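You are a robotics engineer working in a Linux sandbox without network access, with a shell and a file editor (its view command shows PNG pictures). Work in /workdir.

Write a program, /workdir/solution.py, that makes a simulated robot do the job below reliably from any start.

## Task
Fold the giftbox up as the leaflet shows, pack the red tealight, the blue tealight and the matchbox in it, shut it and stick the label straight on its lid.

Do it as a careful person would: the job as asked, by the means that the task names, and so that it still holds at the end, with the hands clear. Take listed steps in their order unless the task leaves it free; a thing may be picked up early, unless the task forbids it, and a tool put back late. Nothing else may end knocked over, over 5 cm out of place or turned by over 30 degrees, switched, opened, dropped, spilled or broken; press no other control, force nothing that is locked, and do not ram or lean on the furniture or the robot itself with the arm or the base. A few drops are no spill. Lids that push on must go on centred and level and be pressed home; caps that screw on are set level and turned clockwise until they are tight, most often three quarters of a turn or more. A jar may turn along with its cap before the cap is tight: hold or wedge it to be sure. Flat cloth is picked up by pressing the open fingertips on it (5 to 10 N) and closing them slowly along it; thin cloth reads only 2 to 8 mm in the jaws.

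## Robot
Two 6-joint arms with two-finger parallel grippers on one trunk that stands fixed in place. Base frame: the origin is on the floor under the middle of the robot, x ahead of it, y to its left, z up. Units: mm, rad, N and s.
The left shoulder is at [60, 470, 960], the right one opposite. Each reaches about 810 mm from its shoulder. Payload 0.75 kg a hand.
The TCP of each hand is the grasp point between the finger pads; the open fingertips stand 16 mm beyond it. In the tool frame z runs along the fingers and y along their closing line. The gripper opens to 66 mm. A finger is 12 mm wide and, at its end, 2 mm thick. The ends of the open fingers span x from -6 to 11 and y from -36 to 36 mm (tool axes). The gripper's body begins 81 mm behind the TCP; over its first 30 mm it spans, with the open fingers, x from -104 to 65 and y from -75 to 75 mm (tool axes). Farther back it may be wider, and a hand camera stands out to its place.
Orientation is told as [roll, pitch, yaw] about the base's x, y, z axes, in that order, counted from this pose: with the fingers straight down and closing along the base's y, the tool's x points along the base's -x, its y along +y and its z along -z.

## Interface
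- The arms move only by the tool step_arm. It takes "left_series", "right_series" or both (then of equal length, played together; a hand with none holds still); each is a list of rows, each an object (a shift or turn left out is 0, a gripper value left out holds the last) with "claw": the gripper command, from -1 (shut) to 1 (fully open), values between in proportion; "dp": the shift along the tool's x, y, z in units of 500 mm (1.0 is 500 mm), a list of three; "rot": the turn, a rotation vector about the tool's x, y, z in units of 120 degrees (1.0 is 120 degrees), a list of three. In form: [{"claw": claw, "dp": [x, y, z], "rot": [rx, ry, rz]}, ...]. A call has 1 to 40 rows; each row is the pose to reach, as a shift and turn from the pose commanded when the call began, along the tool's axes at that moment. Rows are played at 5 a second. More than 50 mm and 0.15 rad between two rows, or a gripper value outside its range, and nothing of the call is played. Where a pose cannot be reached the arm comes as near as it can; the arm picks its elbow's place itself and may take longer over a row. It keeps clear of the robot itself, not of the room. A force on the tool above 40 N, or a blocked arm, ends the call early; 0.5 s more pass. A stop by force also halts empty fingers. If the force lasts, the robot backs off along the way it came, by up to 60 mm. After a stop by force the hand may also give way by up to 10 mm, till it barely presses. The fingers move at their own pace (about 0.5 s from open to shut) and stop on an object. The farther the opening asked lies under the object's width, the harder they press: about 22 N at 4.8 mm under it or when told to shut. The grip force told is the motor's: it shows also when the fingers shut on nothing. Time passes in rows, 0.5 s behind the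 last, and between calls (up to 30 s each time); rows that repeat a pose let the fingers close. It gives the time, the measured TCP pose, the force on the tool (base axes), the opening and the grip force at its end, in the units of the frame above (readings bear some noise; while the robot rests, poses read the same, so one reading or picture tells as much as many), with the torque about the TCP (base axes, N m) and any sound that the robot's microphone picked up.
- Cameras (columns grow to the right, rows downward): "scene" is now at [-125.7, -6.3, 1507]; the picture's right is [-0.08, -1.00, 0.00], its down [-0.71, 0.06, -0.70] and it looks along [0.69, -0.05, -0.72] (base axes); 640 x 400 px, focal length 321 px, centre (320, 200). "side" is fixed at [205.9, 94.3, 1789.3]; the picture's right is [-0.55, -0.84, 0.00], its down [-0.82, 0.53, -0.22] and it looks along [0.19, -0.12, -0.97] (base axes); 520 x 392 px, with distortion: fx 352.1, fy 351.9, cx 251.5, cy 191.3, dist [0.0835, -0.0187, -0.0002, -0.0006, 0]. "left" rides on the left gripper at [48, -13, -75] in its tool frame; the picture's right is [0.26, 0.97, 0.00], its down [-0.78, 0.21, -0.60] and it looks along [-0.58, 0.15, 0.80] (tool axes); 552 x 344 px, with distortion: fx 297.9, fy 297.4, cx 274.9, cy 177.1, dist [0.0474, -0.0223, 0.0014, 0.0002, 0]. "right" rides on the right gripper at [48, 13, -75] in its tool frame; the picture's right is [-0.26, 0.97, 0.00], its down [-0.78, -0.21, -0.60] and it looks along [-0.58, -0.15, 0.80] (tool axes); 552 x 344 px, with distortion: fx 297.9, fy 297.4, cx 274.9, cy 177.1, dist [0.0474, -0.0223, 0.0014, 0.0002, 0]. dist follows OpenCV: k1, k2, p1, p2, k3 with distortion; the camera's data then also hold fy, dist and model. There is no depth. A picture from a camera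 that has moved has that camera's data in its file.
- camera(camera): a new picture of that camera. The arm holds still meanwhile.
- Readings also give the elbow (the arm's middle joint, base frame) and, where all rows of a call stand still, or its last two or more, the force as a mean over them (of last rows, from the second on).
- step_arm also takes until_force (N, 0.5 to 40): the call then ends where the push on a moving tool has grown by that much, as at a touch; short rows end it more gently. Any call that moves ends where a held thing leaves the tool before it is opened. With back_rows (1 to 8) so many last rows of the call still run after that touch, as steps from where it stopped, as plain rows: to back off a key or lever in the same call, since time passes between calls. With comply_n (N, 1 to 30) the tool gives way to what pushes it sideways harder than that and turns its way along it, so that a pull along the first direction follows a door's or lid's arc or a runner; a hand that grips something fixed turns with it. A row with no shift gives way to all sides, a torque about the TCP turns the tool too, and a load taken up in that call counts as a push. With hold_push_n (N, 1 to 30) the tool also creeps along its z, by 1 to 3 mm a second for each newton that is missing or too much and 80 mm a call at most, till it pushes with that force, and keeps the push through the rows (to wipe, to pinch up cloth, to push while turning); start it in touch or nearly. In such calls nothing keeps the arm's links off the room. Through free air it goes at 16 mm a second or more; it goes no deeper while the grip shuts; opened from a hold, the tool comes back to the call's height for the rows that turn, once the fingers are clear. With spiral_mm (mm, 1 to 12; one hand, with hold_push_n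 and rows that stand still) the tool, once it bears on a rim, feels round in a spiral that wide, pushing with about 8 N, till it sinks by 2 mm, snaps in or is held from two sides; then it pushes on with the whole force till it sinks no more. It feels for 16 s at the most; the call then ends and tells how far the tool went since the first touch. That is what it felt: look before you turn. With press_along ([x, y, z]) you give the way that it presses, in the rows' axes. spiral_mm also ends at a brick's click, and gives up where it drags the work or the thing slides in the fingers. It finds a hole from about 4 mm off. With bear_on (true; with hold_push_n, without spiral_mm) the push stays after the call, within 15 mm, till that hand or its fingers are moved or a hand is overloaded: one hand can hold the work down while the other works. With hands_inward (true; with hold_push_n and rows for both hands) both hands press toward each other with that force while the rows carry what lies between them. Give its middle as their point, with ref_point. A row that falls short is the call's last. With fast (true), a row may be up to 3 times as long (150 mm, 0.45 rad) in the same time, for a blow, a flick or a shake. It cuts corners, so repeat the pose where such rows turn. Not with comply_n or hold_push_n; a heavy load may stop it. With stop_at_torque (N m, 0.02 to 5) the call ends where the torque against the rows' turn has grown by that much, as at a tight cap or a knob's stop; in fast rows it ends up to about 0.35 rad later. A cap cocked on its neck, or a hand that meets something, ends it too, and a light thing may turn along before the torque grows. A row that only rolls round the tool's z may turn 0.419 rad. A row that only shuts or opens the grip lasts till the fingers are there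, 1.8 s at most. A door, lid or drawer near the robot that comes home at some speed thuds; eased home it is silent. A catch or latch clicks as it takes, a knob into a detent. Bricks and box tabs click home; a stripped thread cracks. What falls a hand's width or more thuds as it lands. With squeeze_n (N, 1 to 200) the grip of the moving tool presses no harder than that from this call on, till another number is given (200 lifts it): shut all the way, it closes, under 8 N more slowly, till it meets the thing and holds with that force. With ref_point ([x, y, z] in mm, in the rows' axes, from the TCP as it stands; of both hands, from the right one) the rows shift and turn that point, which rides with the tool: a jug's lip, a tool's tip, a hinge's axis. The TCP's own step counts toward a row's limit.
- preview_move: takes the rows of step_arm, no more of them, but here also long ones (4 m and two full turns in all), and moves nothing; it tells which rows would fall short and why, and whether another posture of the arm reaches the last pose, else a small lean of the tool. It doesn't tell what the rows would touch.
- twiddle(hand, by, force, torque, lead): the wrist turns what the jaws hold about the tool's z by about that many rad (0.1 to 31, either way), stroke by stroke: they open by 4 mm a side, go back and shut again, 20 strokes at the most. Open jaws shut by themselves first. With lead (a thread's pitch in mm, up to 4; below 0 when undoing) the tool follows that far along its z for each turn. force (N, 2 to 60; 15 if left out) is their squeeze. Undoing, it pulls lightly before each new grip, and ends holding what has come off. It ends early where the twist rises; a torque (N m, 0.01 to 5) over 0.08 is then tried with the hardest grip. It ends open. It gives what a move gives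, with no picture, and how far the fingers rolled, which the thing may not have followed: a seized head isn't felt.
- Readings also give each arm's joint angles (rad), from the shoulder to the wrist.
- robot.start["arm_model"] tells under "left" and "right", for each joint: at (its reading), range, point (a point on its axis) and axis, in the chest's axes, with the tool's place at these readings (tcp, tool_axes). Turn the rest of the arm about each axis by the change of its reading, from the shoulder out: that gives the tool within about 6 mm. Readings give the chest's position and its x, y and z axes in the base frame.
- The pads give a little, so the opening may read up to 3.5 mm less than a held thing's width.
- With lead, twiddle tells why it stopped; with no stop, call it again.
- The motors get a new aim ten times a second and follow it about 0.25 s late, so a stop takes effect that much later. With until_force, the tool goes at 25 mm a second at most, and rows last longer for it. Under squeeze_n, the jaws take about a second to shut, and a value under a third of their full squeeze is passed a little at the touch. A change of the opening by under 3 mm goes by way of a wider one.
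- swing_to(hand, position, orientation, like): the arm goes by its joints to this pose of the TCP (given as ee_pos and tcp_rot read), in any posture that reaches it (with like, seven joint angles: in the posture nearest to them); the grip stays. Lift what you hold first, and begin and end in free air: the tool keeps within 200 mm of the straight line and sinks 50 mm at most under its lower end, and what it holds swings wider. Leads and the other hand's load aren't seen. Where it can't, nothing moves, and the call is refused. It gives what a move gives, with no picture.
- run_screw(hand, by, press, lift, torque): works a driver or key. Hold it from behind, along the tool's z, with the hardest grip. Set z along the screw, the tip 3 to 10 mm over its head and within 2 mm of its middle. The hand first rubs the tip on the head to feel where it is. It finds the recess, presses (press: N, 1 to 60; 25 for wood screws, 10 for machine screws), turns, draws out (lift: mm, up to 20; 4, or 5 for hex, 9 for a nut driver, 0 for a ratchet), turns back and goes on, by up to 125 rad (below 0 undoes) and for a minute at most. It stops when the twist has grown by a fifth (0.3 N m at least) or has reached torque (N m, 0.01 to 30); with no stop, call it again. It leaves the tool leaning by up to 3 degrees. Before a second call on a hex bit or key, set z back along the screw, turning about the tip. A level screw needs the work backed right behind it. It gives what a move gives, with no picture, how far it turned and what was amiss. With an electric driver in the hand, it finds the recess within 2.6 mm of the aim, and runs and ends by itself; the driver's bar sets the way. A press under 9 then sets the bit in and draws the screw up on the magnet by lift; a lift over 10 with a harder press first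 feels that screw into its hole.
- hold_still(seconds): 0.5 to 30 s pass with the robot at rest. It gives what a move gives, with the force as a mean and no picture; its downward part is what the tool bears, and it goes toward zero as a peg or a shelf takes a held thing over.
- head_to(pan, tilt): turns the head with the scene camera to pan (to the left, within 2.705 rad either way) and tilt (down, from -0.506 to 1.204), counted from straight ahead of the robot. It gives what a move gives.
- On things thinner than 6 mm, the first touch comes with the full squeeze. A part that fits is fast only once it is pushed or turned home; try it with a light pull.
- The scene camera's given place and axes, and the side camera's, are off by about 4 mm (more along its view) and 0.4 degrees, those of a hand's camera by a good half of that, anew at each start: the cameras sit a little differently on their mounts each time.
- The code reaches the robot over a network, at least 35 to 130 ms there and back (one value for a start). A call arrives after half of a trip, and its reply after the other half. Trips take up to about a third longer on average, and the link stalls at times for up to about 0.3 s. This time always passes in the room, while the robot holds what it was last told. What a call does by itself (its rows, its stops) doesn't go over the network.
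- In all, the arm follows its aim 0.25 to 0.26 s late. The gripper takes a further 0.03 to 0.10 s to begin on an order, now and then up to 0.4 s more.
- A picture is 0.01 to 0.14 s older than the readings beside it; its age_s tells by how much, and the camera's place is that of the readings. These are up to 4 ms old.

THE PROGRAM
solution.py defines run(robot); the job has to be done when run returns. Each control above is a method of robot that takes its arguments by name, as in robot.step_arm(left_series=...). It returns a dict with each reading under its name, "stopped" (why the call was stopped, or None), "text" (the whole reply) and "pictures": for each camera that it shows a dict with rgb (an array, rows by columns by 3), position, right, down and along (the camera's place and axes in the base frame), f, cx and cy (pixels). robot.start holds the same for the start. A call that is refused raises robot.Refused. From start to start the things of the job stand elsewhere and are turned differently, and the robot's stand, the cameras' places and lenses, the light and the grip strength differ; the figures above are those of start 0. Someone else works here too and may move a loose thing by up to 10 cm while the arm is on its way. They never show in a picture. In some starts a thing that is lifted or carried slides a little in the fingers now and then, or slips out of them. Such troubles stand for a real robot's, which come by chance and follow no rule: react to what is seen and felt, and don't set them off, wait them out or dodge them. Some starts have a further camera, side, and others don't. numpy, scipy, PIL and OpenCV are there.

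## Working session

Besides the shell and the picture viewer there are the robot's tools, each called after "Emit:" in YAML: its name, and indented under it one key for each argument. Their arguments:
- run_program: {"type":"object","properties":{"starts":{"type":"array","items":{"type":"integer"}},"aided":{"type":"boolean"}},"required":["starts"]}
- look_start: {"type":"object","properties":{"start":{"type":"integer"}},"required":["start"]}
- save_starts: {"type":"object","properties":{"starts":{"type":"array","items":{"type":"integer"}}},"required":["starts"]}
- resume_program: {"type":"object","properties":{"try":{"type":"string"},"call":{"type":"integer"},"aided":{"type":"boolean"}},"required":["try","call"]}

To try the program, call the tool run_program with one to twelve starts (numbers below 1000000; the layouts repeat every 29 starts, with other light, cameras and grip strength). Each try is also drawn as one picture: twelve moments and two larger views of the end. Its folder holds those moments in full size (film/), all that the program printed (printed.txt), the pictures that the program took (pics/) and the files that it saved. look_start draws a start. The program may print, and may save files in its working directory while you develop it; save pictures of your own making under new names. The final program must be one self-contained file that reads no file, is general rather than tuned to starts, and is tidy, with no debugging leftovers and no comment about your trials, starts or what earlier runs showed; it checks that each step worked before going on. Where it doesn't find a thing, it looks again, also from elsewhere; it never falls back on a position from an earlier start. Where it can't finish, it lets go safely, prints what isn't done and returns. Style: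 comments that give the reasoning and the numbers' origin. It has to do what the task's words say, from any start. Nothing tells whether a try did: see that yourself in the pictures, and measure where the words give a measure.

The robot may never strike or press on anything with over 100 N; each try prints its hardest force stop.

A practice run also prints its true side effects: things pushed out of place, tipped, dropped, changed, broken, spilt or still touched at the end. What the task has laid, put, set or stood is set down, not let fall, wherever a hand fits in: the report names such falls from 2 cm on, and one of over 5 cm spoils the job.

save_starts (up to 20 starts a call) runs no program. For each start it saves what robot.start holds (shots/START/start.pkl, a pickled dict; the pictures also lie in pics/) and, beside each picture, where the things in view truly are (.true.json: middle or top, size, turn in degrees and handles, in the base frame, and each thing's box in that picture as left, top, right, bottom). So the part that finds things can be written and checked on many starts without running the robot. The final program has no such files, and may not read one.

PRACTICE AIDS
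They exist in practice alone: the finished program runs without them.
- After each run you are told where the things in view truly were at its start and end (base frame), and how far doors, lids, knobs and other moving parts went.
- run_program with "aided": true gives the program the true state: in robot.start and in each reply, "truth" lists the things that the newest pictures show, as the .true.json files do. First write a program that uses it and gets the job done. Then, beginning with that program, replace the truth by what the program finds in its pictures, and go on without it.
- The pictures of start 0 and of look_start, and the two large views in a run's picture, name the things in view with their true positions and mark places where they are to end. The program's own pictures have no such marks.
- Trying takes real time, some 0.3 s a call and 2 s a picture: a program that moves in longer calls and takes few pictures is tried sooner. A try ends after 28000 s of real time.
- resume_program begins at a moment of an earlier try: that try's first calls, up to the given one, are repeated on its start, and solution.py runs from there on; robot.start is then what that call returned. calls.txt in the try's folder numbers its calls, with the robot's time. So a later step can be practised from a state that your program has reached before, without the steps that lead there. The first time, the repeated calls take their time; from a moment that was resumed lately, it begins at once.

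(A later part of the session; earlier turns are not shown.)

```bash
cd /workdir; ls runs | grep ^099; for s in 28 25 8 18 24 17 23 2 11; do echo "== $s"; grep -n "tuck bent\|tuck in\| let go\| down t.*lid\| pressed t\| shut \|FAR.*lid\|final label\|left on feeder" runs/099_start$s/log.txt | cut -c1-170; done
```

```text
099_start0
099_start11
099_start17
099_start18
099_start2
099_start23
099_start24
099_start25
099_start28
099_start6
099_start7
099_start8
== 28
145:605 FAR ('top', -1) 99/90 ('top', 1) 101/89 t1260 l e[-0.9  1.6 -0.8] F[-2 -4 -1] o65.9 | b 92, box off [ 1.7 -0.3 -0.5] t0, lid 9, tuck 33
151:623 FAR lid 16/10 ('top', -1) 99/90 ('top', 1) 101/90 t1307 l e[-1.3  0.6 -1. ] F[-2 -4 -1] o66.0 | b 90, box off [ 1.5 -0.4 -0.5] t0, tuck 74
154:636 FAR ('top', -1) 99/90 ('top', 1) 101/90 t1347 l e[-0.8  0.3 -0.4] F[ 0 -4 -1] o65.7 | Lwing 98, b 92, box off [ 1.2 -0.3 -0.5] t0, lid 6
156:642 FAR ('top', 1) 100/90 t1356 l e[0.1 4.1 2.5] F[3 4 1] o62.2 | box off [-0.5 -2.3 -0.4] t0, lid 42
157:643 tuck bent t1362 l e[ 3.2 -4.3  1.6] F[ 3  2 -1] o26.3 | box off [-0.5 -2.3 -0.4] t0, lid 46, tuck 114
158:644 tuck in t1367 l e[ 2.8 -1.5  1.2] F[2 1 3] o27.1 | box off [-0.5 -2.3 -0.4] t0, lid 74, tuck 116
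159:645 let go t1372 l e[0.3 2.9 0.9] F[-4 -2  2] o52.5 | box off [-0.5 -2.3 -0.4] t0, f 83, lid 77, tuck 96
160:646 down t1373 l e[0.6 2.4 2.7] F[2 1 4] o52.5 | box off [-0.5 -2.3 -0.4] t0, lid 86, tuck 92
161:647 pressed t1375 l e[-1.7 -0.6 -2.2] F[-4 -2  0] o52.4 | box off [-0.5 -2.3 -0.4] t0, lid 91, tuck 88
162:653 FAR ('top', 1) 100/90 t1385 l e[-0.   1.6 -0.8] F[-2 -4 -2] o66.1 | box off [ 1.  -1.5 -0.5] t0, lid 87, tuck 91
163:653 RETRY shut -1 [82] t1385 l e[-0.   1.6 -0.8] F[-2 -4 -2] o66.1 | box off [ 1.  -1.5 -0.5] t0
164:661 FAR lid 52/87 ('top', 1) 100/90 t1393 l e[ 0.1 -2.1 -1.6] F[ 5  3 -1] o62.0 | box off [-0.6 -3.  -0.4] t0
165:662 tuck bent t1397 l e[ 0.9 -2.2 -3.1] F[ 5  2 -2] o28.4 | box off [-0.6 -3.  -0.4] t0
166:663 tuck in t1402 l e[-0.5  0.7 -0.7] F[0 1 4] o25.4 | box off [-0.6 -3.  -0.4] t0, lid 91, tuck 88
167:664 let go t1406 l e[-0.1 -2.  -1.3] F[-4 -2  1] o52.1 | box off [-0.5 -5.   0.6] t0
169:666 pressed t1410 l e[-0.5 -0.6 -2.2] F[-1 -1 -1] o52.1 | box off [-0.5 -5.   0.6] t0
171:672 ok shut -1 [89] t1420 l e[ 0.   0.2 -1.8] F[-1 -4 -2] o66.0 | box off [ 0.6 -2.1 -0.3] t0
179:696 left on feeder False 0.40839684 t1465 r e[-0.1 -0.5  1.2] F[ 0  2 -3] o0.0 | box off [ 1.  -1.9 -0.4] t0
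190:718 final label (array([-0.2,  0.8]), np.float64(0.02082066762740648)) t1505 l e[0.7 0.6 0.5] F[ 4  4 -2] o66.1 | box off [ 2.  -0.9 -0.4] t0
== 25
147:564 FAR ('top', -1) 99/89 t1181 l e[-0.8  0.5 -1.9] F[-2 -3 -1] o65.7 | b 87, box off [ 1.5 -1.2 -0.3] t0, lid 2, tuck 69
150:576 FAR ('top', -1) 99/89 ('inner', 1) 97/89 t1219 l e[-0.6  0.8 -1.2] F[-2 -5 -2] o65.7 | Lwing 101, b 92, box off [ 1.2 -0.4 -0.3] t0, lid -1
152:586 FAR ('inner', 1) 96/89 t1232 l e[-0.5  2.5  1.1] F[6 6 0] o62.1 | box off [-2.2 -2.3 -0.3] t0, lid 44
153:587 tuck bent t1238 l e[ 5.6 -7.1  1.4] F[5 1 2] o23.6 | box off [-2.2 -2.3 -0.3] t0, lid 50, tuck 108
154:588 tuck in t1242 l e[ 5.6 -5.5  1.8] F[-3 -2  4] o25.8 | box off [-2.2 -1.3 -0.3] t0, f 90, lid 76, tuck 104
155:589 let go t1247 l e[-1.   5.5  3.6] F[-4 -2  2] o52.3 | box off [-2.2 -2.3 -0.3] t0, f 83, tuck 97
156:590 down t1249 l e[-1.3  4.9  3.6] F[0 1 4] o51.9 | box off [-2.2 -2.3 -0.3] t0, lid 86, tuck 92
157:591 pressed t1250 l e[-1.9  2.5 -2. ] F[-1  1  3] o52.4 | box off [-2.2 -2.3 -0.3] t0, lid 91, tuck 88
159:597 ok shut -1 [92] t1261 l e[0.  0.1 0.6] F[-1 -3 -1] o65.9 | 
167:622 left on feeder False 0.5564213 t1307 r e[ 0.5  0.3 -0.4] F[ 2  2 -3] o0.1 | box off [ 1.3 -0.7 -0.5] t0
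178:646 final label (array([-0.7, -0.7]), np.float64(0.023507542338265564)) t1348 l e[ 1.1  0.4 -0.8] F[ 4  5 -1] o65.8 | box off [2.3 0.3 0.5] t0
== 8
141:525 FAR ('top', -1) 100/90 ('inner', 1) 97/86 t1158 l e[ 0.5 -0.3 -1.6] F[-2 -4 -1] o66.0 | box off [ 2.1 -0.2 -0.5] t0, lid 2, tuck 70
144:539 FAR ('top', -1) 100/90 ('inner', 1) 98/86 t1200 l e[ 0.7 -0.1 -0.8] F[-2 -4 -2] o66.2 | Lwing 97, box off [ 3.1 -0.  -0.1] t0, lid -1
146:548 FAR ('inner', 1) 97/86 t1212 l e[-0.3  3.8  1.3] F[8 6 1] o62.2 | box off [-1.3 -1.3  0.1] t0, lid 44
147:549 tuck bent t1218 l e[ 5.3 -8.3  2.1] F[7 2 1] o26.2 | box off [-1.3 -1.3  0.1] t0, lid 50, tuck 100
148:550 tuck in t1223 l e[ 4.5 -2.9  3.8] F[ 0 -2  6] o28.5 | Rwing 99, box off [-1.3 -1.3  0.1] t0, lid 74, tuck 107
149:551 let go t1228 l e[-0.2  5.5  2.8] F[-6 -3  3] o52.1 | Rwing 101, box off [-1.3 -2.3  0.1] t0, f 84, lid 77, tuck 97
150:552 down t1229 l e[-0.2  4.6  3.5] F[0 1 3] o52.1 | Rwing 98, box off [-1.3 -2.3  0.1] t0, lid 87, tuck 91
151:553 pressed t1231 l e[-1.6  2.8 -0.7] F[0 2 4] o52.4 | box off [-1.3 -2.3  0.1] t0, lid 91, tuck 88
153:559 ok shut -1 [85] t1242 l e[ 0.4 -0.5 -1.3] F[-2 -4 -1] o65.7 | box off [ 2.6 -0.8 -0.5] t0
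161:583 left on feeder False 0.6247455 t1286 r e[ 0.1 -0.   0. ] F[ 1  3 -3] o0.0 | box off [ 3.   1.  -0.6] t0
172:604 final label (array([-0.5, -1.4]), np.float64(0.016978198760402016)) t1326 l e[-0.   0.2 -1.7] F[ 5  4 -2] o65.7 | box off [ 3.   2.  -0.6] t0
== 18
155:584 FAR lid 19/9 t1234 l e[-0.1 -0.7 -0. ] F[-2 -3  0] o66.1 | b 90, tuck 68
161:604 tuck bent t1289 l e[ 3.3 -4.   0.7] F[5 5 0] o22.8 | box off [-1.8 -1.  -0.1] t0, lid 48, tuck 113
162:605 tuck in t1294 l e[ 2.3 -3.   0.1] F[ 1 -1  5] o24.8 | box off [-1.8 -1.  -0.1] t0, lid 75, tuck 108
163:606 let go t1299 l e[0.1 4.7 3.8] F[-4 -1  2] o51.6 | box off [-1.8 -1.  -0.1] t0, f 83, lid 74, tuck 97
164:607 down t1300 l e[-0.9  2.9  2.2] F[0 1 3] o51.6 | box off [-1.8 -1.  -0.1] t0, lid 86, tuck 92
165:608 pressed t1302 l e[-2.7  0.2 -3.2] F[-5 -2  1] o51.5 | box off [-1.8 -1.  -0.1] t0, lid 91, tuck 88
166:614 FAR lid 82/91 t1312 l e[-0.6  1.6  0.4] F[-2 -4 -2] o65.6 | box off [ 2.1 -0.8 -0.3] t0
167:614 RETRY shut -1 [82] t1312 l e[-0.6  1.6  0.4] F[-2 -4 -2] o65.6 | box off [ 2.1 -0.8 -0.3] t0
168:621 FAR lid 55/90 tuck 98/89 t1319 l e[ 0.5 -2.6 -3.1] F[6 5 0] o61.5 | box off [ 0.4 -2.1  0. ] t0
169:622 tuck bent t1324 l e[-1.7 -1.4 -2.6] F[ 7  4 -1] o24.4 | box off [ 0.4 -2.1  0. ] t0
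170:623 tuck in t1328 l e[-1.8  0.3 -1.4] F[1 1 2] o25.9 | box off [ 0.4 -2.1  0. ] t0
171:624 let go t1333 l e[-0.2 -1.  -0.6] F[-5 -4  0] o51.5 | box off [ 0.4 -3.1  1. ] t0
173:626 pressed t1336 l e[-0.8  0.6 -0.6] F[-1  0 -2] o51.5 | box off [ 0.4 -3.1  1. ] t0
175:632 ok shut -1 [88] t1347 l e[ 0.4  0.4 -1.2] F[-2 -4 -1] o65.5 | box off [ 1.3 -1.6  0.4] t0
183:655 left on feeder False 0.6011876 t1391 r e[-0.3 -0.7 -0.5] F[ 0  3 -4] o0.1 | 
194:677 final label (array([-0.8, -0.6]), np.float64(0.00749993350376713)) t1432 l e[-2.3  0.  -1.2] F[ 4  5 -1] o65.8 | box off [ 2.2  0.8 -0.7] t0
== 24
153:561 FAR ('top', -1) 101/90 ('top', 1) 97/90 t1171 l e[-0.2 -0.4 -0.6] F[-1 -5 -2] o66.1 | b 88, box off [ 1.7 -0.1 -0.5] t0, lid 2, tuck 71
156:575 FAR ('top', -1) 101/90 ('top', 1) 98/90 t1212 l e[-0.1  0.4 -0.5] F[-1 -6 -1] o65.9 | Lwing 101, b 92, box off [ 1.7  0.7 -0.3] t0, lid -1
158:581 FAR ('top', 1) 97/90 t1221 l e[-0.6  1.8  0.2] F[5 7 2] o62.1 | lid 44
159:582 tuck bent t1228 l e[ 2.9 -5.8  0.2] F[3 1 3] o23.5 | lid 49, tuck 112
160:583 tuck in t1232 l e[ 2.1 -1.1  1.9] F[2 1 3] o26.7 | lid 73, tuck 116
161:584 let go t1237 l e[0.1 3.9 2.3] F[-2 -1  2] o52.1 | f 83, lid 75, tuck 97
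162:585 down t1238 l e[-0.3  2.4  1.6] F[1 2 4] o52.2 | lid 87, tuck 92
163:586 pressed t1240 l e[-2.   0.3 -3. ] F[0 2 2] o52.6 | lid 91, tuck 88
165:592 ok shut -1 [91] t1250 l e[ 1.1  0.6 -0.6] F[-1 -4 -1] o65.8 | box off [ 1.7  0.3 -0.5] t0
173:615 left on feeder False 0.47293755 t1293 r e[-0.2 -0.8  1.8] F[ 0  3 -3] o0.0 | box off [ 2.3  0.5 -0.7] t0
184:636 final label (array([-1. ,  1.1]), np.float64(0.016055403807471162)) t1332 l e[ 0.2 -1.7 -1.1] F[3 4 0] o65.8 | box off [ 3.3  1.5 -0.7] t0
== 17
148:583 FAR ('top', -1) 99/90 ('top', 1) 96/88 t1188 l e[ 1.   2.1 -0.4] F[-2 -4 -1] o66.2 | b 88, lid 2, tuck 72
153:603 FAR ('top', 1) 96/88 t1237 l e[-1.   4.3  2.2] F[7 7 1] o62.2 | box off [-0.3 -1.4 -0.1] t0, lid 42
154:604 tuck bent t1244 l e[ 3.8 -7.8  1.8] F[6 2 1] o23.9 | box off [-0.3 -1.4 -0.1] t0, lid 50, tuck 102
155:605 tuck in t1249 l e[ 2.9 -4.8  2.5] F[ 0 -1  4] o26.2 | box off [-0.3 -1.4 -0.1] t0, lid 74, tuck 105
156:606 let go t1254 l e[0.9 1.7 3.5] F[-6 -2  2] o51.9 | box off [-0.3 -1.4 -0.1] t0, f 89, tuck 100
157:607 down t1255 l e[1.1 1.  4. ] F[0 0 3] o51.9 | box off [-0.3 -1.4 -0.1] t0, lid 85, tuck 94
158:608 pressed t1256 l e[-1.7 -0.3 -2.3] F[-1  0  1] o51.9 | box off [-0.3 -1.4 -0.1] t0, lid 91, tuck 88
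160:614 ok shut -1 [93] t1267 l e[ 0.5  1.9 -0.2] F[-2 -3 -1] o65.7 | 
168:640 left on feeder False 0.43017834 t1313 r e[ 1.5  1.8 -1.9] F[ 1  3 -3] o0.1 | 
181:666 final label (array([0.9, 3.7]), np.float64(-0.016869245891161583)) t1356 l e[ 0.2 -0.6 -1.7] F[ 5  4 -1] o65.4 | box off [ 1.   3.8 -1.1] t0
== 23
107:430 FAR ('inner', 1) 92/85 t957 l e[ 0.1  0.7 -0.1] F[-2 -3 -1] o65.5 | Lfear 86, Lout 40, f 90, lid 1
154:585 tuck bent t1275 l e[ 3.1 -5.   1.4] F[6 3 0] o25.1 | lid 47, tuck 108
155:586 tuck in t1280 l e[ 2.7 -3.7  0.3] F[3 0 3] o26.1 | lid 75
156:587 let go t1284 l e[0.  5.2 2.8] F[-4 -1  3] o52.7 | f 84, tuck 98
157:588 down t1285 l e[-0.6  3.5  1.1] F[0 1 4] o52.7 | lid 86, tuck 92
158:589 pressed t1287 l e[-1.4  2.3 -3.3] F[-2 -1  4] o52.7 | lid 91, tuck 88
160:595 ok shut -1 [91] t1298 l e[-0.   1.5 -1.2] F[-2 -3  0] o65.8 | box off [1.4 0.3 0.2] t0
168:620 left on feeder False 0.59684986 t1345 r e[ 0.1 -0.6 -0.2] F[ 2  2 -5] o0.1 | 
181:646 final label (array([0.4, 3.3]), np.float64(-0.012978310301243398)) t1388 l e[ 1.6 -1.  -0.7] F[ 5  5 -2] o65.8 | box off [ 2.2  2.9 -0.8] t0
== 2
147:557 FAR ('top', -1) 99/90 ('top', 1) 96/88 t1167 l e[ 0.6  0.4 -0.1] F[-3 -4 -2] o66.1 | box off [ 1.8 -1.  -0.5] t0, lid 9, tuck 32
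153:574 FAR lid 18/10 ('top', -1) 100/90 ('wing', -1) 6/-0 ('top', 1) 96/88 t1211 l e[-1.4  0.3 -2.5] F[-1 -3 -2] o65.7 | b 90, tuck 72
156:585 FAR ('top', -1) 100/90 ('top', 1) 97/88 t1249 l e[-0.1  0.4 -1.2] F[-2 -3  0] o65.8 | Lwing 97, b 92, box off [ 1.3 -0.2  0.1] t0, lid 7
158:591 FAR ('top', 1) 96/88 t1258 l e[0.  2.  0.2] F[6 7 0] o62.2 | box off [-0.8 -1.4  0.1] t0, lid 45
159:592 tuck bent t1264 l e[ 3.  -6.1  0.9] F[4 1 1] o24.3 | box off [-0.8 -2.4  0.1] t0, lid 49, tuck 110
160:593 tuck in t1269 l e[ 3.1 -4.8  0.9] F[0 0 2] o25.3 | box off [-0.8 -2.4  0.1] t0, lid 75
161:594 let go t1274 l e[0.2 4.  2.6] F[-3 -1  3] o51.8 | box off [-1.8 -2.4  0.1] t0, f 83, tuck 97
162:595 down t1275 l e[-0.9  2.1  1.5] F[1 2 3] o51.8 | box off [-1.8 -2.4  0.1] t0, lid 88, tuck 91
163:596 pressed t1276 l e[-1.5  0.9 -2. ] F[-5 -2  3] o51.6 | box off [-1.8 -2.4  0.1] t0, lid 91, tuck 88
165:602 ok shut -1 [91] t1287 l e[-0.   0.2 -1.2] F[-1 -3 -1] o65.6 | 
173:626 left on feeder False 0.60790277 t1331 r e[ 1.  -0.5  0.4] F[ 0  2 -5] o0.1 | 
184:647 final label (array([1.6, 0.9]), np.float64(0.009549991686875372)) t1370 l e[-1.6  1.  -0.8] F[ 3  4 -2] o65.8 | box off [ 3.8  1.5 -0.3] t0
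== 11
147:564 FAR ('inner', 1) 92/83 t1232 l e[-0.5  4.3  2.3] F[7 7 1] o62.4 | box off [-2.1 -0.8  0.3] t0, lid 41
148:565 tuck bent t1239 l e[ 5.1 -7.2  2.4] F[7 1 2] o22.9 | box off [-2.1 -0.8  0.3] t0, lid 50, tuck 101
149:566 tuck in t1244 l e[ 4.8 -2.9  2.1] F[ 0 -1  3] o24.1 | Rwing 110, box off [-2.1 -0.8  0.3] t0, lid 75, tuck 109
150:567 let go t1249 l e[-0.4  5.2  4. ] F[-3 -1  2] o52.0 | Rwing 108, box off [-2.1 -1.8  0.3] t0, f 85, tuck 98
151:568 down t1250 l e[-0.2  5.8 10.3] F[-4 -1 12] o51.9 | Rwing 124, box off [-2.1 -1.8  0.3] t0, lid 79, tuck 96
152:569 pressed t1252 l e[-0.2  5.2  8. ] F[-4 -1 10] o52.0 | Rwing 135, box off [-2.1 -0.8  0.3] t0, lid 81
153:575 FAR ('inner', 1) 92/83 ('wing', 1) 102/110 t1263 l e[ 0.5  0.8 -0.3] F[-1 -2 -1] o65.7 | Rwing 110, box off [ 1.7  0.1 -0.2] t0, lid 76
154:575 RETRY shut -1 [77] t1263 l e[ 0.5  0.8 -0.3] F[-1 -2 -1] o65.7 | box off [ 1.7  0.1 -0.2] t0
155:584 FAR lid 48/76 ('inner', 1) 91/83 ('wing', 1) 102/109 t1272 l e[ 1.1 -3.  -3.7] F[ 6  4 -1] o61.7 | 
156:585 tuck bent t1277 l e[-0.3 -1.9 -2.9] F[ 5  3 -2] o24.2 | Rwing 108
157:586 tuck in t1282 l e[ 2.8  5.9 13.8] F[ 0  0 11] o25.4 | Rwing 134, lid 81
158:587 let go t1287 l e[-0.2  2.4  1.2] F[-2 -2  2] o52.0 | Rwing 114, box off [-0.8 -1.8  1. ] t0, lid 78
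159:588 down t1288 l e[0.2 3.4 8.9] F[-4 -2 10] o51.7 | Rwing 131, box off [-0.8 -1.8  1. ] t0, lid 81
160:589 pressed t1290 l e[0.3 3.2 8. ] F[-4 -2 13] o51.8 | Rwing 135, box off [-0.8 -1.8  1. ] t0
161:595 FAR ('inner', 1) 92/82 ('wing', 1) 102/112 t1301 l e[-1.3 -0.3 -1.1] F[-2 -4  0] o65.9 | Rwing 112, box off [ 2.  -0.8  0.6] t0, lid 77
162:595 RETRY shut -1 [78] t1301 l e[-1.3 -0.3 -1.1] F[-2 -4  0] o65.9 | box off [ 2.  -0.8  0.6] t0
163:601 FAR lid 47/77 ('inner', 1) 91/82 ('wing', 1) 102/111 t1307 l e[-0.2 -2.5 -4.4] F[ 7  6 -2] o61.9 | box off [-1.  -1.3  0.8] t0
164:602 tuck bent t1312 l e[-0.4 -1.7 -3.3] F[ 6  3 -2] o23.8 | Rwing 110, box off [-1.  -1.3  0.8] t0
165:603 tuck in t1317 l e[ 1.2  6.1 12.8] F[-1  0 13] o24.9 | Rin 82, Rwing 135, box off [-1.  -1.3  0.8] t0, lid 81
166:604 let go t1322 l e[-1.6  4.3  1.4] F[-5 -2  2] o51.7 | Rwing 111, box off [-1.1 -2.3  0.8] t0, lid 77
167:605 down t1323 l e[-1.2  5.2  8.1] F[-2  0 12] o51.3 | Rwing 135, box off [-1.1 -2.3  0.8] t0, lid 81
168:606 pressed t1324 l e[-1.2  5.1  7.6] F[-3 -1 11] o51.8 | box off [-1.1 -2.3  0.8] t0
169:612 FAR lid 85/77 tuck 87/97 ('inner', 1) 92/82 ('wing', 1) 102/113 t1335 l e[ 0.4 -0.1 -0.7] F[-3 -4 -2] o65.2 | Rwing 113, box off [ 2.3 -1.   0.1] t0, lid 77
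170:612 ok shut -1 [85] t1335 l e[ 0.4 -0.1 -0.7] F[-3 -4 -2] o65.2 | box off [ 2.3 -1.   0.1] t0
171:618 FAR lid 84/45 tuck 83/71 ('top', -1) 100/89 ('wing', -1) -22/101 ('inner', 1) 91/82 t1350 r e[ 0.2  0.7 -0.8] F[ 2 -3  0] o66.1 | Rwing 98, box off [-2.4 -2.1  0.
178:636 left on feeder False 0.49234015 t1384 r e[ 0.7 -0.3  0. ] F[ 1  3 -4] o0.0 | box off [2.5 0.  0.6] t0
189:659 final label None t1426 l e[ 0.2  0.4 -0.4] F[4 5 0] o65.8 | box off [-66.2  34.9   1.6] t0
```

```bash
cd /workdir/dev; cat p6_things.py p7_room.py; sed -n 118,147p ../runs/099_start11/log.txt | cut -c1-200
```

```text
# ---------------------------------------------------------------- the small things

RED, BLUE, MATCHBOX, LABEL = "red tealight", "blue tealight", "matchbox", "label"
TABLE = MAT - 8                          # the board is 8 mm thick
FEEDER = 75.0                            # height of the label on its feeder
# Sizes and print (mm) are measured in the pictures. A print is a line that runs 3 mm within the rim,
# and some patches (middle, half size, redness): the flower and the words.
SIZES = {RED: (55, 55, 22), BLUE: (55, 55, 22), MATCHBOX: (36, 53, 16), LABEL: (75, 62, 0)}
PRINTS = {MATCHBOX: ((5.5, 0, 5.3, 5.3, 1.3), (-8.5, 0, 3, 20.5, 1)),
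          LABEL: ((0, -18, 4.5, 4.5, 0.8), (0, 7.5, 24, 3.5, 1), (0, -6, 24, 1.3, 0.6))}


class Thing:
    """`place` is the middle of its underside and its yaw."""

    def __init__(self, name, place):
        self.name, self.place = name, np.array(place, float)
        self.round = name not in PRINTS
        self.width, self.length, self.height = SIZES[name]
        self.opening = min(66, self.width + 18)
        angles = np.arange(0, 360, 10) * DEG
        x, y = self.width / 2, self.length / 2
        self.outline = x * np.c_[np.cos(angles), np.sin(angles)] if self.round else along_outline(both_sides([(x, -y), (x, y)]), 4)

    @property
    def frame(self):
        return frame(rz(self.place[3]), self.place[:3])

    def jaw_yaws(self):
        return np.arange(0, 360, 15) * DEG if self.round else self.place[3] + np.array([0, np.pi])

    def grip(self, lean):
        """The tool's pose in the thing's axes, with the pads at half its height."""
        R = orient(*lean)
        return frame(R, [0, 0, self.height / 2] - R @ (TIP - [0, 0, 3]))

    def shell(self):
        return apply(self.frame, np.vstack([np.c_[share * self.outline, np.full(len(self.outline), z)] for share, z in
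                                            ((1, 2), (1, self.height / 2), (1, self.height), (0.5, self.height))]))

    def likeness(self, view):
        """How much each pixel has the colour of the thing's top. The tealights' sides are dark."""
        if self.name == RED:
            return ramp(view.magenta, 0.55, 1.0) * ramp(view.rgb[..., 0], 90, 140)
        if self.name == BLUE:
            return ramp(view.warmth, -0.2, -0.45) * ramp(view.rgb[..., 2], 90, 140)
        return view.pale

    def pattern(self, yaw, cell):
        """Seen from above: the top, a band round it, and the print's redness."""
        half = int((np.hypot(self.width, self.length) / 2 + 6) / cell)
        steps = np.arange(-4 * half - 1.5, 4 * half + 2) * cell / 4
        x, y = np.moveaxis(np.dstack(np.meshgrid(steps, steps, indexing="ij")) @ rz(yaw)[:2, :2], 2, 0)
        beyond = (np.hypot(x, y) - self.width / 2 if self.round
                  else np.maximum(np.abs(x) - self.width / 2, np.abs(y) - self.length / 2))
        ink = 0.8 * (np.abs(beyond + 3) < 0.4)
        for a, b, across, along, redness in PRINTS.get(self.name, ()):
            ink += redness * ((np.abs(x - a) < across) & (np.abs(y - b) < along))
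        return [cv2.resize(layer.astype(np.float32), None, fx=0.25, fy=0.25, interpolation=cv2.INTER_AREA)
                for layer in (beyond < 0, (beyond > 0) & (beyond < 6), beyond < -1.5, ink)]

    def seek(self, view, plane, reach, cell, yaws, allowed=None):
        """Slide the top's pattern over a plane, up to `reach` from its origin: (score, frame of the top).

        The right colour with another one round it scores 1. In cells finer than 3 mm the print
        adds up to 1.5 more; it alone tells the matchbox from the white table.
        """
        yaws = [0] if self.round else yaws
        patterns = [self.pattern(yaw, cell) for yaw in yaws]
        rim = len(patterns[0][0]) // 2
        steps = np.arange(-int(reach / cell) - rim, int(reach / cell) + rim + 1) * cell
        points = apply(plane, np.stack(np.meshgrid(steps, steps, [0], indexing="ij"), -1)[:, :, 0])
        uv, points = view.project(points), points[rim:-rim, rim:-rim]
        like = sample(self.likeness(view).astype(np.float32), uv)
        red = cv2.GaussianBlur(sample(np.clip((view.magenta + view.warmth) / 2, -0.05, 0.4), uv), (0, 0), 0.8)
        barred, best = 0 if allowed is None else 9 * ~allowed(points), (-np.inf, None)
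        for yaw, (top, band, inner, ink) in zip(yaws, patterns):
            scores = cv2.matchTemplate(like, top / top.sum() - 0.5 * band / band.sum(), cv2.TM_CCORR) - barred
            if not self.round and cell < 3:
                inner, ink = inner / inner.sum(), cv2.GaussianBlur(ink, (0, 0), 0.8)
                ink -= (ink * inner).sum()
                both, mean, square = [cv2.matchTemplate(image, weights, cv2.TM_CCORR) for image, weights in
                                      ((red, inner * ink), (red, inner), (red * red, inner))]
                scores += 1.5 * both / np.sqrt((np.abs(square - mean ** 2) + 0.015 ** 2) * (inner * ink * ink).sum())
            if scores.max() > best[0]:
                best = scores.max(), frame(plane[:3, :3] @ rz(yaw), points.reshape(-1, 3)[scores.argmax()])
        return best

    def spot(self, view, plane, reach, turned=180, ground=None):
        """The frame of the top as a hand's camera shows it, or None.

        `turned` is how far it may have turned, and `ground` tells the height of what it stands on.
        """
        _, top = self.seek(view, plane, reach, 2, np.arange(-turned, turned + 1, 10) * DEG)
        if ground is not None:
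            eye, middle = view.place()[:3, 3], top[:3, 3]
            top[:3, 3] = eye + (middle - eye) * (ground(middle) + self.height - eye[2]) / (middle[2] - eye[2])
        score, top = self.seek(view, top, 5, 1, np.arange(-8, 9, 2) * DEG)
        self.score = score
        return top if score > (0.55 if self.round else 1.42) else None      # elsewhere the best are 0.2 and 1.35


class Label(Thing):
    """The label may also be tilted: `nudge` is the shift and turn of its plane from `base`."""

    def __init__(self, base):
        super().__init__(LABEL, np.zeros(4))
        self.base, self.nudge = base, np.zeros(6)

    @property
    def frame(self):
        return self.base @ frame(turn(self.nudge[3:]), self.nudge[:3])

    def poses(self):
        return self.frame[None]

    def feeder(self):
        """Points on the feeder that the label lies on, and on the label itself."""
        F = frame(rz(heading(self.frame)), [*self.frame[:2, 3], MAT])
        return apply(F, np.vstack([shell((-60, 60), (-7, 111), (0, FEEDER)), shell((-38, 38), (-31, 0), (70, 77))]))

    def match(self, view, reach):
        point = np.c_[self.outline, np.zeros(len(self.outline))]
        uv = view.project(apply(self.frame, point))
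        normal = (np.roll(uv, -1, 0) - np.roll(uv, 1, 0)) @ [[0, 1], [-1, 0]]
        normal *= (np.sign(((uv - uv.mean(0)) * normal).sum(1)) / np.linalg.norm(normal, axis=1))[:, None]
        way = view.find_edges(uv, normal, reach, lambda at: (at(view.pale, -2.5) > 0.6) & (at(view.pale, 3, 1) < 0.4), 1)
        planes, all_of = view.sight_planes(uv + np.nan_to_num(way)[:, None] * normal, normal), np.ones(len(uv))
        return Match(view, np.zeros(len(uv), int), point, planes, 3.0 * np.isfinite(way), 3 * all_of)

    def find(self, views, reach, tilt):
        """Seek it up to `reach` mm aside and with a `tilt` of about so many degrees. Returns whether it is there."""
        top = self.spot(views[0], self.frame, reach, 30)
        if top is None:
            return False
        self.base, self.nudge = top, np.zeros(6)
        spread = np.r_[6, 6, 4, np.array([tilt, tilt, 4]) * DEG]
        return agreement(self, fit(self, views, [(self.nudge, np.zeros(6), spread)], (14, 8, 5, 3))) > 0.3


class Board:
    """The green board, and the free spots on it and on the table left of it."""

    def __init__(self, view):
        cell = 6
        x, y = np.arange(150, 800, cell), np.arange(-650, 650, cell)
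        green = ndimage.binary_opening(from_above(view, view.mat, MAT, x, y) > 0.5, np.ones((4, 4)))
        corners = cv2.boxPoints(cv2.minAreaRect((np.argwhere(green) * cell + [x[0], y[0]]).astype(np.float32)))
        self.sides, self.low, self.high = ConvexHull(corners).equations, corners.min(0), corners.max(0)
        self.left_part = np.array([(self.low[0] + self.high[0]) / 2, self.high[1] - 190, MAT])
        points = np.dstack(np.meshgrid(x, y, indexing="ij"))
        level = (self.beyond(points) < 12) | (from_above(view, view.pale, TABLE, x, y) > 0.5)
        spots = points[ndimage.distance_transform_edt(level) * cell > 40]
        # A thing stands firmly 32 mm from an edge. The table reaches some 110 mm beyond the board.
        self.spots = spots[(np.abs(self.beyond(spots)) > 32) & (spots[:, 1] > 0)
                           & (spots > self.low + 32).all(1) & (spots < self.high + [-32, 66]).all(1)]

    def beyond(self, points):
        return (points[..., :2] @ self.sides[:, :2].T + self.sides[:, 2]).max(-1)

    def height(self, point):
        """Of the middle of a thing's underside; one that lies across the board's edge is tilted."""
        return np.interp(self.beyond(point), [-3, 25], [MAT, TABLE])

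    def sight(self, thing, view):
        """The frame of a thing's underside as the scene camera shows it, or None.

        From there the matchbox is a white patch, which cannot be told from the table beyond the board.
        """
        score, top = thing.seek(view, frame(p=self.left_part + [0, 0, thing.height]), 320, 3, np.arange(0, 180, 10) * DEG,
                                lambda points: self.beyond(points) < (130 if thing.round else 15))
        thing.score = score
        top[2, 3] = self.height(top[:3, 3])
        return top if score > (0.55 if thing.round else 0.65) else None


def find_feeder(view):
    """The label is the one white patch with a black top beside it, 75 mm over the board."""
    def on_black(points):
        black = ((view.rgb.max(2) < 135) & (np.abs(view.magenta) < 0.22)).astype(np.float32)
        return ndimage.uniform_filter(sample(black, view.project(points + [60, 0, 0])), 13) > 0.7

    label = Label(frame(AHEAD, (430, -350, MAT + FEEDER)))
    score, label.base = label.seek(view, label.base, 240, 3, np.arange(-30, 31, 6) * DEG, on_black)
    label.score = score
    return label if score > 0.6 else None


# ---------------------------------------------------------------- keeping clear of things

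DECK = np.array([180.0, 833.0])          # x and z of the front edge of the robot's own platform
FOREARM_RADIUS = 42.0
LOAD = Convex(block((-28, 36), (-30, 30), (-5, 28)))      # what a carried thing takes up, in tool axes


def shell(xs, ys, zs, step=12.0):
    """Points all over a block's faces."""
    axes = [np.linspace(a, b, int((b - a) / step) + 2) for a, b in (xs, ys, zs)]
    points = np.stack(np.meshgrid(*axes), -1).reshape(-1, 3)
    return points[((points == points.min(0)) | (points == points.max(0))).any(1)]


BODY_SHELL = {hand: np.vstack([shell(*zip(part.corners.min(0), part.corners.max(0)), 20) for part in BODY[hand]])
              for hand in HANDS}
FINGER_SHELL = np.vstack([np.linspace(FINGER.corners[k], FINGER.corners[n], 6)
                          for k, n in ((0, 4), (1, 5), (2, 6), (3, 7), (4, 8), (5, 10), (6, 12), (7, 14))])


def hand_shell(hand, opening):
    finger = FINGER_SHELL + [0, opening / 2, 0]
    return np.vstack([finger, finger * [1, -1, 1], BODY_SHELL[hand]])


def segment_distance(points, a, b):
    share = np.clip((points - a) @ (b - a) / ((b - a) @ (b - a)), 0, 1)
    return np.linalg.norm(points - a - share[:, None] * (b - a), axis=1)


def strain(arm, T):
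    """0 if the arm takes the pose with ease; grows as it nears a limit, to 1 at the limit and on."""
    q = arm.reading_for(T)
    short = np.linalg.norm(arm.pose_at(q)[:3, 3] - T[:3, 3])
    # A straight wrist (joint 5 at 0) or a stretched elbow (joint 3 at 0.2) makes the joints race.
    margins = np.r_[q - JOINT_MIN, JOINT_MAX - q, q[4] - 0.12, q[2] - 0.2, 2.4 - abs(q[3])]
    return max(0, 1 - (margins.min() - 0.08) / 0.15) + max(0, short - 1)


class Room:
    """What a hand could run into: the box, the things on the table, the robot's platform, the other arm."""

    def __init__(self, arms):
        self.arms = arms
        self.box = None
        self.leaflet = np.inf            # x of the leaflet's foot; it rises from there by about 0.6 to 1
        self.solids = {}                 # name: points on its surface
        self.laden = set()               # the hands that carry something

    def lift(self, hand, thing):
        self.solids.pop(thing.name, None)
        self.laden.add(hand)

    def put(self, thing, F):
        thing.place[:] = *F[:3, 3], heading(F)
        self.solids[thing.name] = thing.shell()

    def obstacles(self, hand, box=True, other=True, without=()):
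        clouds = [points for name, points in self.solids.items() if name not in without]
        if box and self.box is not None:
            clouds += [apply(pose, PANEL_POINTS[name][::2]) for name, pose in zip(NAMES, self.box.poses())
                       if name not in without]
        if other:
            arm = self.arms[LEFT if hand == RIGHT else RIGHT]
            clouds.append(apply(arm.goal, hand_shell(arm.hand, 33 * (arm.claw + 1))))
            elbow, wrist, axes, _ = links(arm.hand, joints_for(arm.hand, arm.goal))
            ring = FOREARM_RADIUS * np.array([turn(axes[3] * k * np.pi / 4) @ axes[2] for k in range(8)])
            clouds.append((np.linspace(elbow, wrist + 30 * unit(wrist - elbow), 14)[:, None] + ring).reshape(-1, 3))
        return np.vstack(clouds + [np.zeros((1, 3))]).astype(np.float32)

    def gap(self, hand, T, opening, obstacles, ground=True):
        """The least distance (mm) of hand and forearm from the obstacles and the fixed surroundings."""
        local = ((obstacles - T[:3, 3]) @ T[:3, :3]).astype(np.float32)
        near = local[(np.abs(local - [-20, 0, -100]) < [135, 120, 160]).all(1)]
        gaps = [40.0]
        if len(near):
            gaps += [finger_distance(near, opening).min(), body_distance(hand, near).min()]
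            if hand in self.laden:
                gaps.append(LOAD.distance(near).min())
        elbow, wrist, _, _ = links(hand, joints_for(hand, T))
        gaps.append(segment_distance(obstacles, elbow, wrist).min() - FOREARM_RADIUS)
        outside = hand_shell(hand, opening)
        points = apply(T, outside)
        body = points[2 * len(FINGER_SHELL):]
        gaps += [(body[:, 2] - TABLE - 0.6 * (body[:, 0] - self.leaflet)).min(), (points if ground else body)[:, 2].min() - MAT]
        # The robot minds its platform by its readings, the hand meets it by its true pose.
        read = apply(forward(hand, self.arms[hand].reading_for(T)), outside)
        gaps.append(np.max(np.vstack([points, read])[:, ::2] - DECK, axis=1).min() - 10)
        return min(gaps)

    def route(self, hand, goal, claw, obstacles, margin=18.0):
        """Poses from where the hand is to the goal: away, across by the joints while the jaws go to `claw`, and in."""
        arm = self.arms[hand]

        def cost(poses, claw=max(claw, arm.claw)):
            opening = 33 * (claw + 1)
            gaps = np.array([self.gap(hand, T, opening, obstacles) for T in poses])
            return (np.maximum(0, margin - gaps) ** 2).sum() + 300 * np.maximum(0, 2 - gaps).sum()

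        def exits(T, claw):
            found = []
            outward, up = np.array([0, -MIRROR[hand], 0]), np.array([0, 0, 1])
            for way in (0 * up, 40 * up, 90 * up, 160 * up, -50 * T[:3, 2], 70 * outward, 70 * outward + 60 * up,
                        -70 * T[:3, 2] + 70 * up, 130 * outward + 120 * up):
                count = int(np.linalg.norm(way) / 12) + 1
                poses = [shifted(T, way * k / count) for k in range(count + 1)]
                if not way.any() or strain(arm, poses[-1]) < 1:
                    found.append((cost(poses[1:], claw) * way.any() + 0.3 * np.linalg.norm(way), poses))
            return found

        def across(A, B):
            a, b = arm.reading_for(A), arm.reading_for(B)
            count = int(np.abs(b - a) @ [500, 450, 350, 150, 200, 80] / 25) + 2
            return [A] + [arm.pose_at(q) for q in np.linspace(a, b, count + 1)[1:-1]] + [B]

        direct = across(arm.goal, goal)
        if cost(direct[1:-1]) == 0:
            return direct
        best, entries = (np.inf, None), exits(goal, claw)
        for ends, away, back in sorted(((a[0] + b[0], a[1], b[1]) for a in exits(arm.goal, arm.claw) for b in entries),
                                       key=lambda choice: choice[0]):
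            if ends >= best[0]:
                break
            middle = across(away[-1], back[-1])
            total = ends + cost(middle[1:-1]) + 2 * len(middle)
            if total < best[0]:
                best = (total, [away[-1]] + middle[1:-1] + [back[-1], goal])
        return best[1]
457 seen mat 2.13 d[ 2.   2.8 -2. ] y-0 tilt 0 t1011 l e[-0.3 -0.5  0.6] F[-1  0 -2] o66.1 | 
459 FAR ('top', -1) 98/89 ('top', 1) 97/88 t1011 l e[-0.3 -0.5  0.6] F[-1  0 -2] o66.1 | box off [-0.5 -1.6  0.2] t0
461 seen red 0.89 d[1.1 0.7 0. ] tilt 0 t1018 l e[ 0.3  0.5 -0. ] F[1 1 1] o66.1 | box off [-0.5 -1.6  0.2] t0
463 seen red 0.88 d[1.1 0.7 0. ] tilt 0 t1019 l e[-0.8 -1.5  0.3] F[1 0 3] o66.1 | box off [-0.5 -1.6  0.2] t0
466 gripped red tealight free 20 t1023 l e[-0.1  1.5  0.4] F[1 3 5] o53.3 | box off [-0.5 -1.6  0.2] t0
470 over t1032 l e[0.6 0.2 0.2] F[-1 -1 -3] o53.3 | box off [-0.5 -1.6  0.2] t0
472 down t1035 l e[0.7 0.4 1.1] F[-5 -2  3] o53.3 | box off [-0.5 -1.6  0.2] t0
476 seen red 0.95 d[ 0.6  1.4 -2. ] tilt 0 t1040 l e[ 0.2  0.5 -4.6] F[-2 -1 -2] o66.1 | box off [-0.5 -1.6  0.2] t0
478 FAR ('top', -1) 98/89 t1040 l e[ 0.2  0.5 -4.6] F[-2 -1 -2] o66.1 | box off [-0.5 -1.3  0.2] t0
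480 seen blu 0.90 d[1.5 0.9 0. ] tilt 0 t1044 l e[-1.  -0.8 -0.7] F[1 2 2] o66.1 | box off [-0.5 -1.3  0.2] t0
482 seen blu 0.86 d[1.5 0.9 0. ] tilt 0 t1045 l e[2.2 0.3 0.6] F[0 0 2] o66.1 | box off [-0.5 -1.3  0.2] t0
485 gripped blue tealight free 14 t1049 l e[-1.1  0.1 -0.8] F[-1 -1  3] o53.3 | box off [-0.5 -1.3  0.2] t0
488 over t1057 l e[ 0.4 -0.4  0.1] F[-10  -5   0] o53.3 | box off [-0.5 -1.3  0.2] t0
490 down t1060 l e[-0.3  0.   0.8] F[-9 -4  2] o53.3 | box off [-0.5 -1.3  0.2] t0
494 seen blu 0.95 d[ 0.9  1.3 -2. ] tilt 0 t1065 l e[-0.7  1.1 -1.1] F[6 3 0] o65.7 | box off [ 2.5 -2.3  1.2] t0
500 FAR ('top', -1) 99/89 ('top', 1) 98/88 t1072 l e[ 1.   0.3 -1.3] F[-3 -3 -2] o65.7 | box off [1.6 0.8 0.3] t0
510 wing held t1108 r e[-1.5  1.1  0.6] F[ 3 -2  2] o0.0 | Rwing 165, box off [1.7 2.8 1.3] t0, lid -2
517 FAR ('top', -1) 99/89 ('top', 1) 97/88 t1120 r e[-0.7  0.2 -0. ] F[ 3 -4 -1] o66.0 | Rwing 98, b 92, box off [-1.3 -1.1  0.4] t0
517 ok fold_wing 1 [96] t1120 r e[-0.7  0.2 -0. ] F[ 3 -4 -1] o66.0 | box off [-1.3 -1.1  0.4] t0
523 FAR ('top', -1) 99/89 ('top', 1) 98/88 t1133 l e[-0.5  0.1 -1.4] F[-2 -4 -2] o65.9 | box off [2.6 0.6 0.5] t0
533 pinched t1147 l e[ 0.7 -0.5  0.6] F[-1 -1  1] o1.1 | Rin 84, Rtop 97, box off [2.6 0.6 0.5] t0, lid 0
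534 turned t1152 l e[ 1.1 -0.5 -0. ] F[ 1 -1  3] o1.1 | box off [ 2.6  1.6 -0.5] t0, tuck 70
535 opened t1154 l e[0.9 0.7 2.7] F[0 0 4] o50.6 | box off [ 2.6  1.6 -0.5] t0, tuck 53
537 tuck held t1170 l e[1.6 3.1 5.1] F[-3 -2  5] o51.0 | box off [ 2.6  1.6 -0.5] t0, tuck 120
544 FAR ('top', -1) 100/89 ('inner', 1) 92/83 t1183 l e[ 0.8 -0.1 -2.1] F[-2 -5 -2] o65.9 | b 88, box off [ 2.1 -1.1  0.1] t0, tuck 71
544 ok fold_tuck -1 [66] t1183 l e[ 0.8 -0.1 -2.1] F[-2 -5 -2] o65.9 | box off [ 2.1 -1.1  0.1] t0
549 wing held t1210 l e[ 1.4  1.8 -0.3] F[-3 -2  2] o0.1 | Lwing 169, box off [2.1 0.9 0.1] t0, lid -3
556 FAR ('top', -1) 99/89 ('inner', 1) 92/83 t1222 l e[ 0.7  0.4 -1.2] F[-2 -2 -1] o66.0 | Lwing 101, b 92, box off [ 2.9 -0.7  0.3] t0
556 ok fold_wing -1 [97] t1222 l e[ 0.7  0.4 -1.2] F[-2 -2 -1] o66.0 | box off [ 2.9 -0.7  0.3] t0
564 FAR ('inner', 1) 92/83 t1232 l e[-0.5  4.3  2.3] F[7 7 1] o62.4 | box off [-2.1 -0.8  0.3] t0, lid 41
```

```bash
cd /workdir/dev; cat vis.py lib.py dry.py; cat p5_strokes.py
```

```text
exec(open('/workdir/dev/lib.py').read())
import copy
def dumps(run):
    return sorted(glob.glob('/workdir/runs/'+run+'/view_*.pkl'),key=lambda f:int(f.split('_')[-1][:-4]))
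def looks(pattern,lo=0,hi=9999):
    """groups of dumps of one look: prior box, true box, views"""
    for run in sorted(glob.glob('/workdir/runs/'+pattern)):
        groups={}
        for f in dumps(run.split('/')[-1]):
            n=int(f.split('_')[-1][:-4])
            if not lo-12<=n<=hi: continue
            d=pickle.load(open(f,'rb'))
            if d['looking'] and ('observe' in d['where'] or 'glance' in d['where']): groups.setdefault(d['looking']['first'],[]).append(f)
        for first,G in groups.items():
            D=[loadview(f) for f in G]; d=D[-1]
            if d['n']<lo or not any(x['cam']=='scene' for x in D): continue
            g=Dev.__new__(Dev); g.truth=d['truth']; g.offset=d['offset']; g.n=d['n']; g.pivot=d['pivot']
            true=copy.deepcopy(d['box']); true.place[:]=g.tplace(); F=g.tfolds(d['n']-first)
            for n,a in F.items(): true[n]=a
            D.sort(key=lambda x:x['cam']!='scene')
            yield types.SimpleNamespace(tag='%s/%d'%(run.split('/')[-1].replace('_start','s'),d['n']),prior=d['box'],true=true,fresh=list(F),views=[x['view'] for x in D],cams=[x['cam'] for x in D],tilt=d['truth']['giftbox']['tilt'],where=d.get('where'),dump=d,**d['looking'])
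def sn(n): return n[:2] if isinstance(n,str) else 'LR'[n[1]>0]+''.join(w[0] for w in n[0].split())+(n[0][1] if ' ' not in n[0] else '')
def diff(b,L,tol=4):
    d=b.place-L.true.place; d=np.r_[rz(-L.true.place[2])[:2,:2]@d[:2],wrapped(d[2])/DEG]
    return '%s '%d+' '.join('%s %.0f/%.0f'%(sn(n),b[n],L.true[n]) for n in L.fresh if abs(b[n]-L.true[n])>tol)
def G(d):
    g=Dev.__new__(Dev); g.truth=d['truth']; g.offset=d['offset']; g.n=d['n']; g.pivot=d['pivot']; return g
def ortho(v,F,half=45,cell=.5,img=None):
    a=np.arange(-half,half,cell); P=np.stack(np.meshgrid(a,-a,[0]),-1)[:,:,0]
    return sample(v.rgb if img is None else img,v.project(apply(F,P)))
import glob,os
for _f in sorted(glob.glob("/workdir/dev/p[0-9a-z]_*.py"))+["/workdir/dev/dv.py"]: exec(compile(open(_f).read(),_f,'exec'))
def draw(scenes,out='/workdir/pics/a.png',views=((0,0),(90,0),(0,90)),S=1.0,size=(380,300),centre=(0,30,90)):
    """scenes: list of (angles,[(hand,T,opening)],extra convex list). views: (azimuth,elevation)"""
    cols=[]
    for sc in scenes:
        angles,hands=sc[:2]; extra=sc[2] if len(sc)>2 else []
        row=[]
        for az,el in views:
            V=rx((el-90)*DEG)@rz(-az*DEG)   # x right, y up, z toward viewer
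            im=np.full((size[1],size[0],3),255,np.uint8); polys=[]
            for n,T in panel_poses(angles).items():
                P=apply(T,np.c_[np.array(PANELS[n][3],float),np.ones(len(PANELS[n][3]))]); polys.append((P,(200,170,255),False))
            for h,T,o in hands:
                f=FINGER.corners+[0,o/2,0]
                for c in [f,f*[1,-1,1]]+[b.corners for b in BODY[h]]: polys.append((apply(T,c),(150,150,150) if h==LEFT else (200,140,90),True))
            for c in extra: polys.append((c,(120,200,120),True))
            for P,col,hull in sorted(polys,key=lambda p:(p[0].mean(0)@V[2])):
                q=((P-centre)@V.T)[:,:2]*[S,-S]+np.array(size)/2; q=np.round(q*8).astype(np.int32)
                if hull: q=cv2.convexHull(q)
                ov=im.copy(); cv2.fillPoly(ov,[q],col,shift=3); im=cv2.addWeighted(ov,.55,im,.45,0); cv2.polylines(im,[q],True,(40,40,40),1,cv2.LINE_AA,3)
            cv2.rectangle(im,(0,0),(size[0]-1,size[1]-1),(0,0,0)); row.append(im)
        cols.append(np.hstack(row))
    cv2.imwrite(out,np.vstack(cols))
def loadview(path,latest=None):
    d=pickle.load(open(path,'rb')); 
    if d['cam'] in HANDS:
        arm=d['arms'][d['cam']]
        if latest is not None: arm.error=latest['arms'][d['cam']].error
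        d['view']=hand_view(arm,d['pic'])
    else:
        G=camera_pose(d['pic']); e=d['head']; d['view']=View(d['pic'],lambda:G@frame(turn(e[:3]),e[3:]))
    return d
def offline(start=4,state=None):
    class Fake: pass
    f=Fake(); f.start=pickle.load(open('/workdir/shots/%d/start.pkl'%start,'rb')); g=Dev(f)
    if state: g.load(state)
    return g
exec(open('/workdir/dev/lib.py').read())
SKIP=('move','do','sweep','approach','withdraw','travel','pin','press','unpin','pinch','tilt','<module>','dry','script','rest','<lambda>','play')
class Dry(Dev):
    """kinematic dry run: worst strain and gaps by step"""
    rows=0
    def call(s,name,**k): s.rows+=5*k.get('seconds',0); return s.reply
    def swing(s,h,T,push=None): s.arms[h].goal=T; s.arms[h].adrift=False
    def settle(s,*a,**k): s.rows+=4
    def view(s,c): pass
    def look(s,side,target=LOW,doubtful=()): s.observe(side,target)
    def glance(s,*a): pass
    def seen(s,*a): return True
    def holds(s,*a): return True
    def look_at_label(s): s.label_views()
    def label_error(s,*a): return np.zeros(2),0
    def peel(s): Labeller.peel(s)
    def note(s,*a,**k):
        if a[0] in('MISHAP','RETRY'): print(a)
    def play(s,paths,*a,**k):
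        f=sys._getframe(1); names=[]
        while f: names.append((f.f_code.co_name,f.f_lineno)); f=f.f_back
        step=[n for n in names if n[0] not in SKIP]
        tag='%s:%d'%step[0]+(' %s:%d'%step[2]+' %s:%d'%step[3] if step[0][0]=='observe' and len(step)>3 else '') if step else 'top'
        trav=any(n[0]=='travel' for n in names); s.rows+=2.5+max(map(len,paths.values()))
        for h,path in paths.items():
            for T,c,_ in path[::2]+path[-1:]:
                G=gaps(s,h,T,33*(c+1),s.box.angles)
                for n,d in G.items():
                    if n in PANELS and not (trav or s.boxgaps): continue
                    if n=='mat' or 'unpin' in [q[0] for q in names]: continue
                    if d<(5 if n=='strain' else 4 if n in PANELS else s.limit):
                        k=(tag,h[0],n); s.worst[k]=min(s.worst.get(k,99),d)
            a=s.arms[h]; a.goal,a.claw,a.push=path[-1]; a.q=a.reading_for(a.goal)
def dry(script,x,y,limit=10,boxgaps=False,feeder=305,yaw=-90,leaflet=555):
    class Fake: Refused=KeyError
    f=Fake(); f.start=pickle.load(open('/workdir/shots/4/start.pkl','rb')); g=Dry(f); g.limit=limit; g.boxgaps=boxgaps
    g.room.box=Box((x,y,yaw*DEG))
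    for a in g.arms.values(): a.adrift=False
    g.label=types.SimpleNamespace(frame=frame(AHEAD,(x+54,y-feeder-60,823)))
    g.room.solids['feeder']=apply(frame(AHEAD,(x+54,y-feeder-60,MAT)),np.vstack([shell((-60,60),(-7,111),(0,75)),shell((-38,38),(-31,0),(70,77))]))
    g.room.leaflet=leaflet
    for h in HANDS: g.rest(h)
    g.worst={}; t=time.process_time(); script(g)
    print((x,y),'time %.0f cpu %.0f'%(g.rows/5,time.process_time()-t),'; '.join('%s %s %s %.0f'%(*k,d) for k,d in g.worst.items()))
    return g


# ---------------------------------------------------------------- placing a finger on a panel

def orient(lean_x, lean_y, spin):
    """Tool axes in box axes: the hand leans toward +X and +Y and is spun about itself (degrees).

    With no spin the jaws close along X and the big camera is on the side of the lid.
    """
    return turn(np.array([-lean_y, lean_x, 0.0]) * DEG) @ rz(spin * DEG) @ np.array([[0, -1, 0], [-1, 0, 0], [0, 0, -1.0]])


def lean_of(R):
    """The inverse of orient."""
    tilt = np.cross([0, 0, 1], -R[:, 2])
    tilt *= np.arccos(np.clip(-R[2, 2], -1, 1)) / max(np.linalg.norm(tilt), 1e-9)
    rest = turn(-tilt) @ R @ orient(0, 0, 0).T
    return np.array([tilt[1], -tilt[0], np.arctan2(rest[1, 0], rest[0, 0])]) / DEG


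def tip_of(opening=0, finger=0):
    """Middle of the end of the finger on the tool's +y (1) or -y (-1) side, or of both (0)."""
    return TIP + [0, finger * (opening / 2 + 1), 0]


def tip_at(point, lean, opening=0, finger=0):
    R = orient(*lean)
    return frame(R, np.asarray(point, float) - R @ tip_of(opening, finger))


def claw_for(opening):
    return opening / 33 - 1                  # the jaws open to 66 mm


def touch(pose, name, spot, lean, opening=0, finger=0, side=-1):
    """The tool pose at which a finger just touches a panel near `spot` (a point of the flat blank).

    `side` is -1 for the face that lay on the mat, 1 for the other. The fingers are wedges, so the
    flank may meet the panel's rim before the end meets its face.
    """
    away = side * pose[:3, 2]
    T = tip_at(apply(pose, [*spot, CARD / 2 + side]), lean, opening, finger)
    way = T[:3, :3].T @ away
    back = 4.5 * abs(way[0]) + (1 if finger else 2) * abs(way[1])       # half the size of the end
    rim = along_outline(PANELS[name][3], 2.0)
    rim = apply(inverse(T) @ pose, np.c_[rim, np.full(len(rim), CARD / 2 + side)])
    for s in (finger,) if finger else (-1, 1):
        rate = -FINGER.planes[:, :3] @ (way * [1, s, 1]) + 1e-6
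        reach = -(FINGER.planes[:, :3] @ (rim * [1, s, 1] - [0, opening / 2, 0]).T + FINGER.planes[:, 3:]) / rate[:, None]
        leaves, enters = reach[rate > 0].min(0), reach[rate < 0].max(0)
        back = max(back, leaves[leaves > enters].max(initial=0))
    return shifted(T, away * back)


def lean_at(leans, angle):
    """The lean at an angle of a stroke, from a table {angle: lean}."""
    return np.array([np.interp(angle, list(leans), column) for column in zip(*leans.values())])
```

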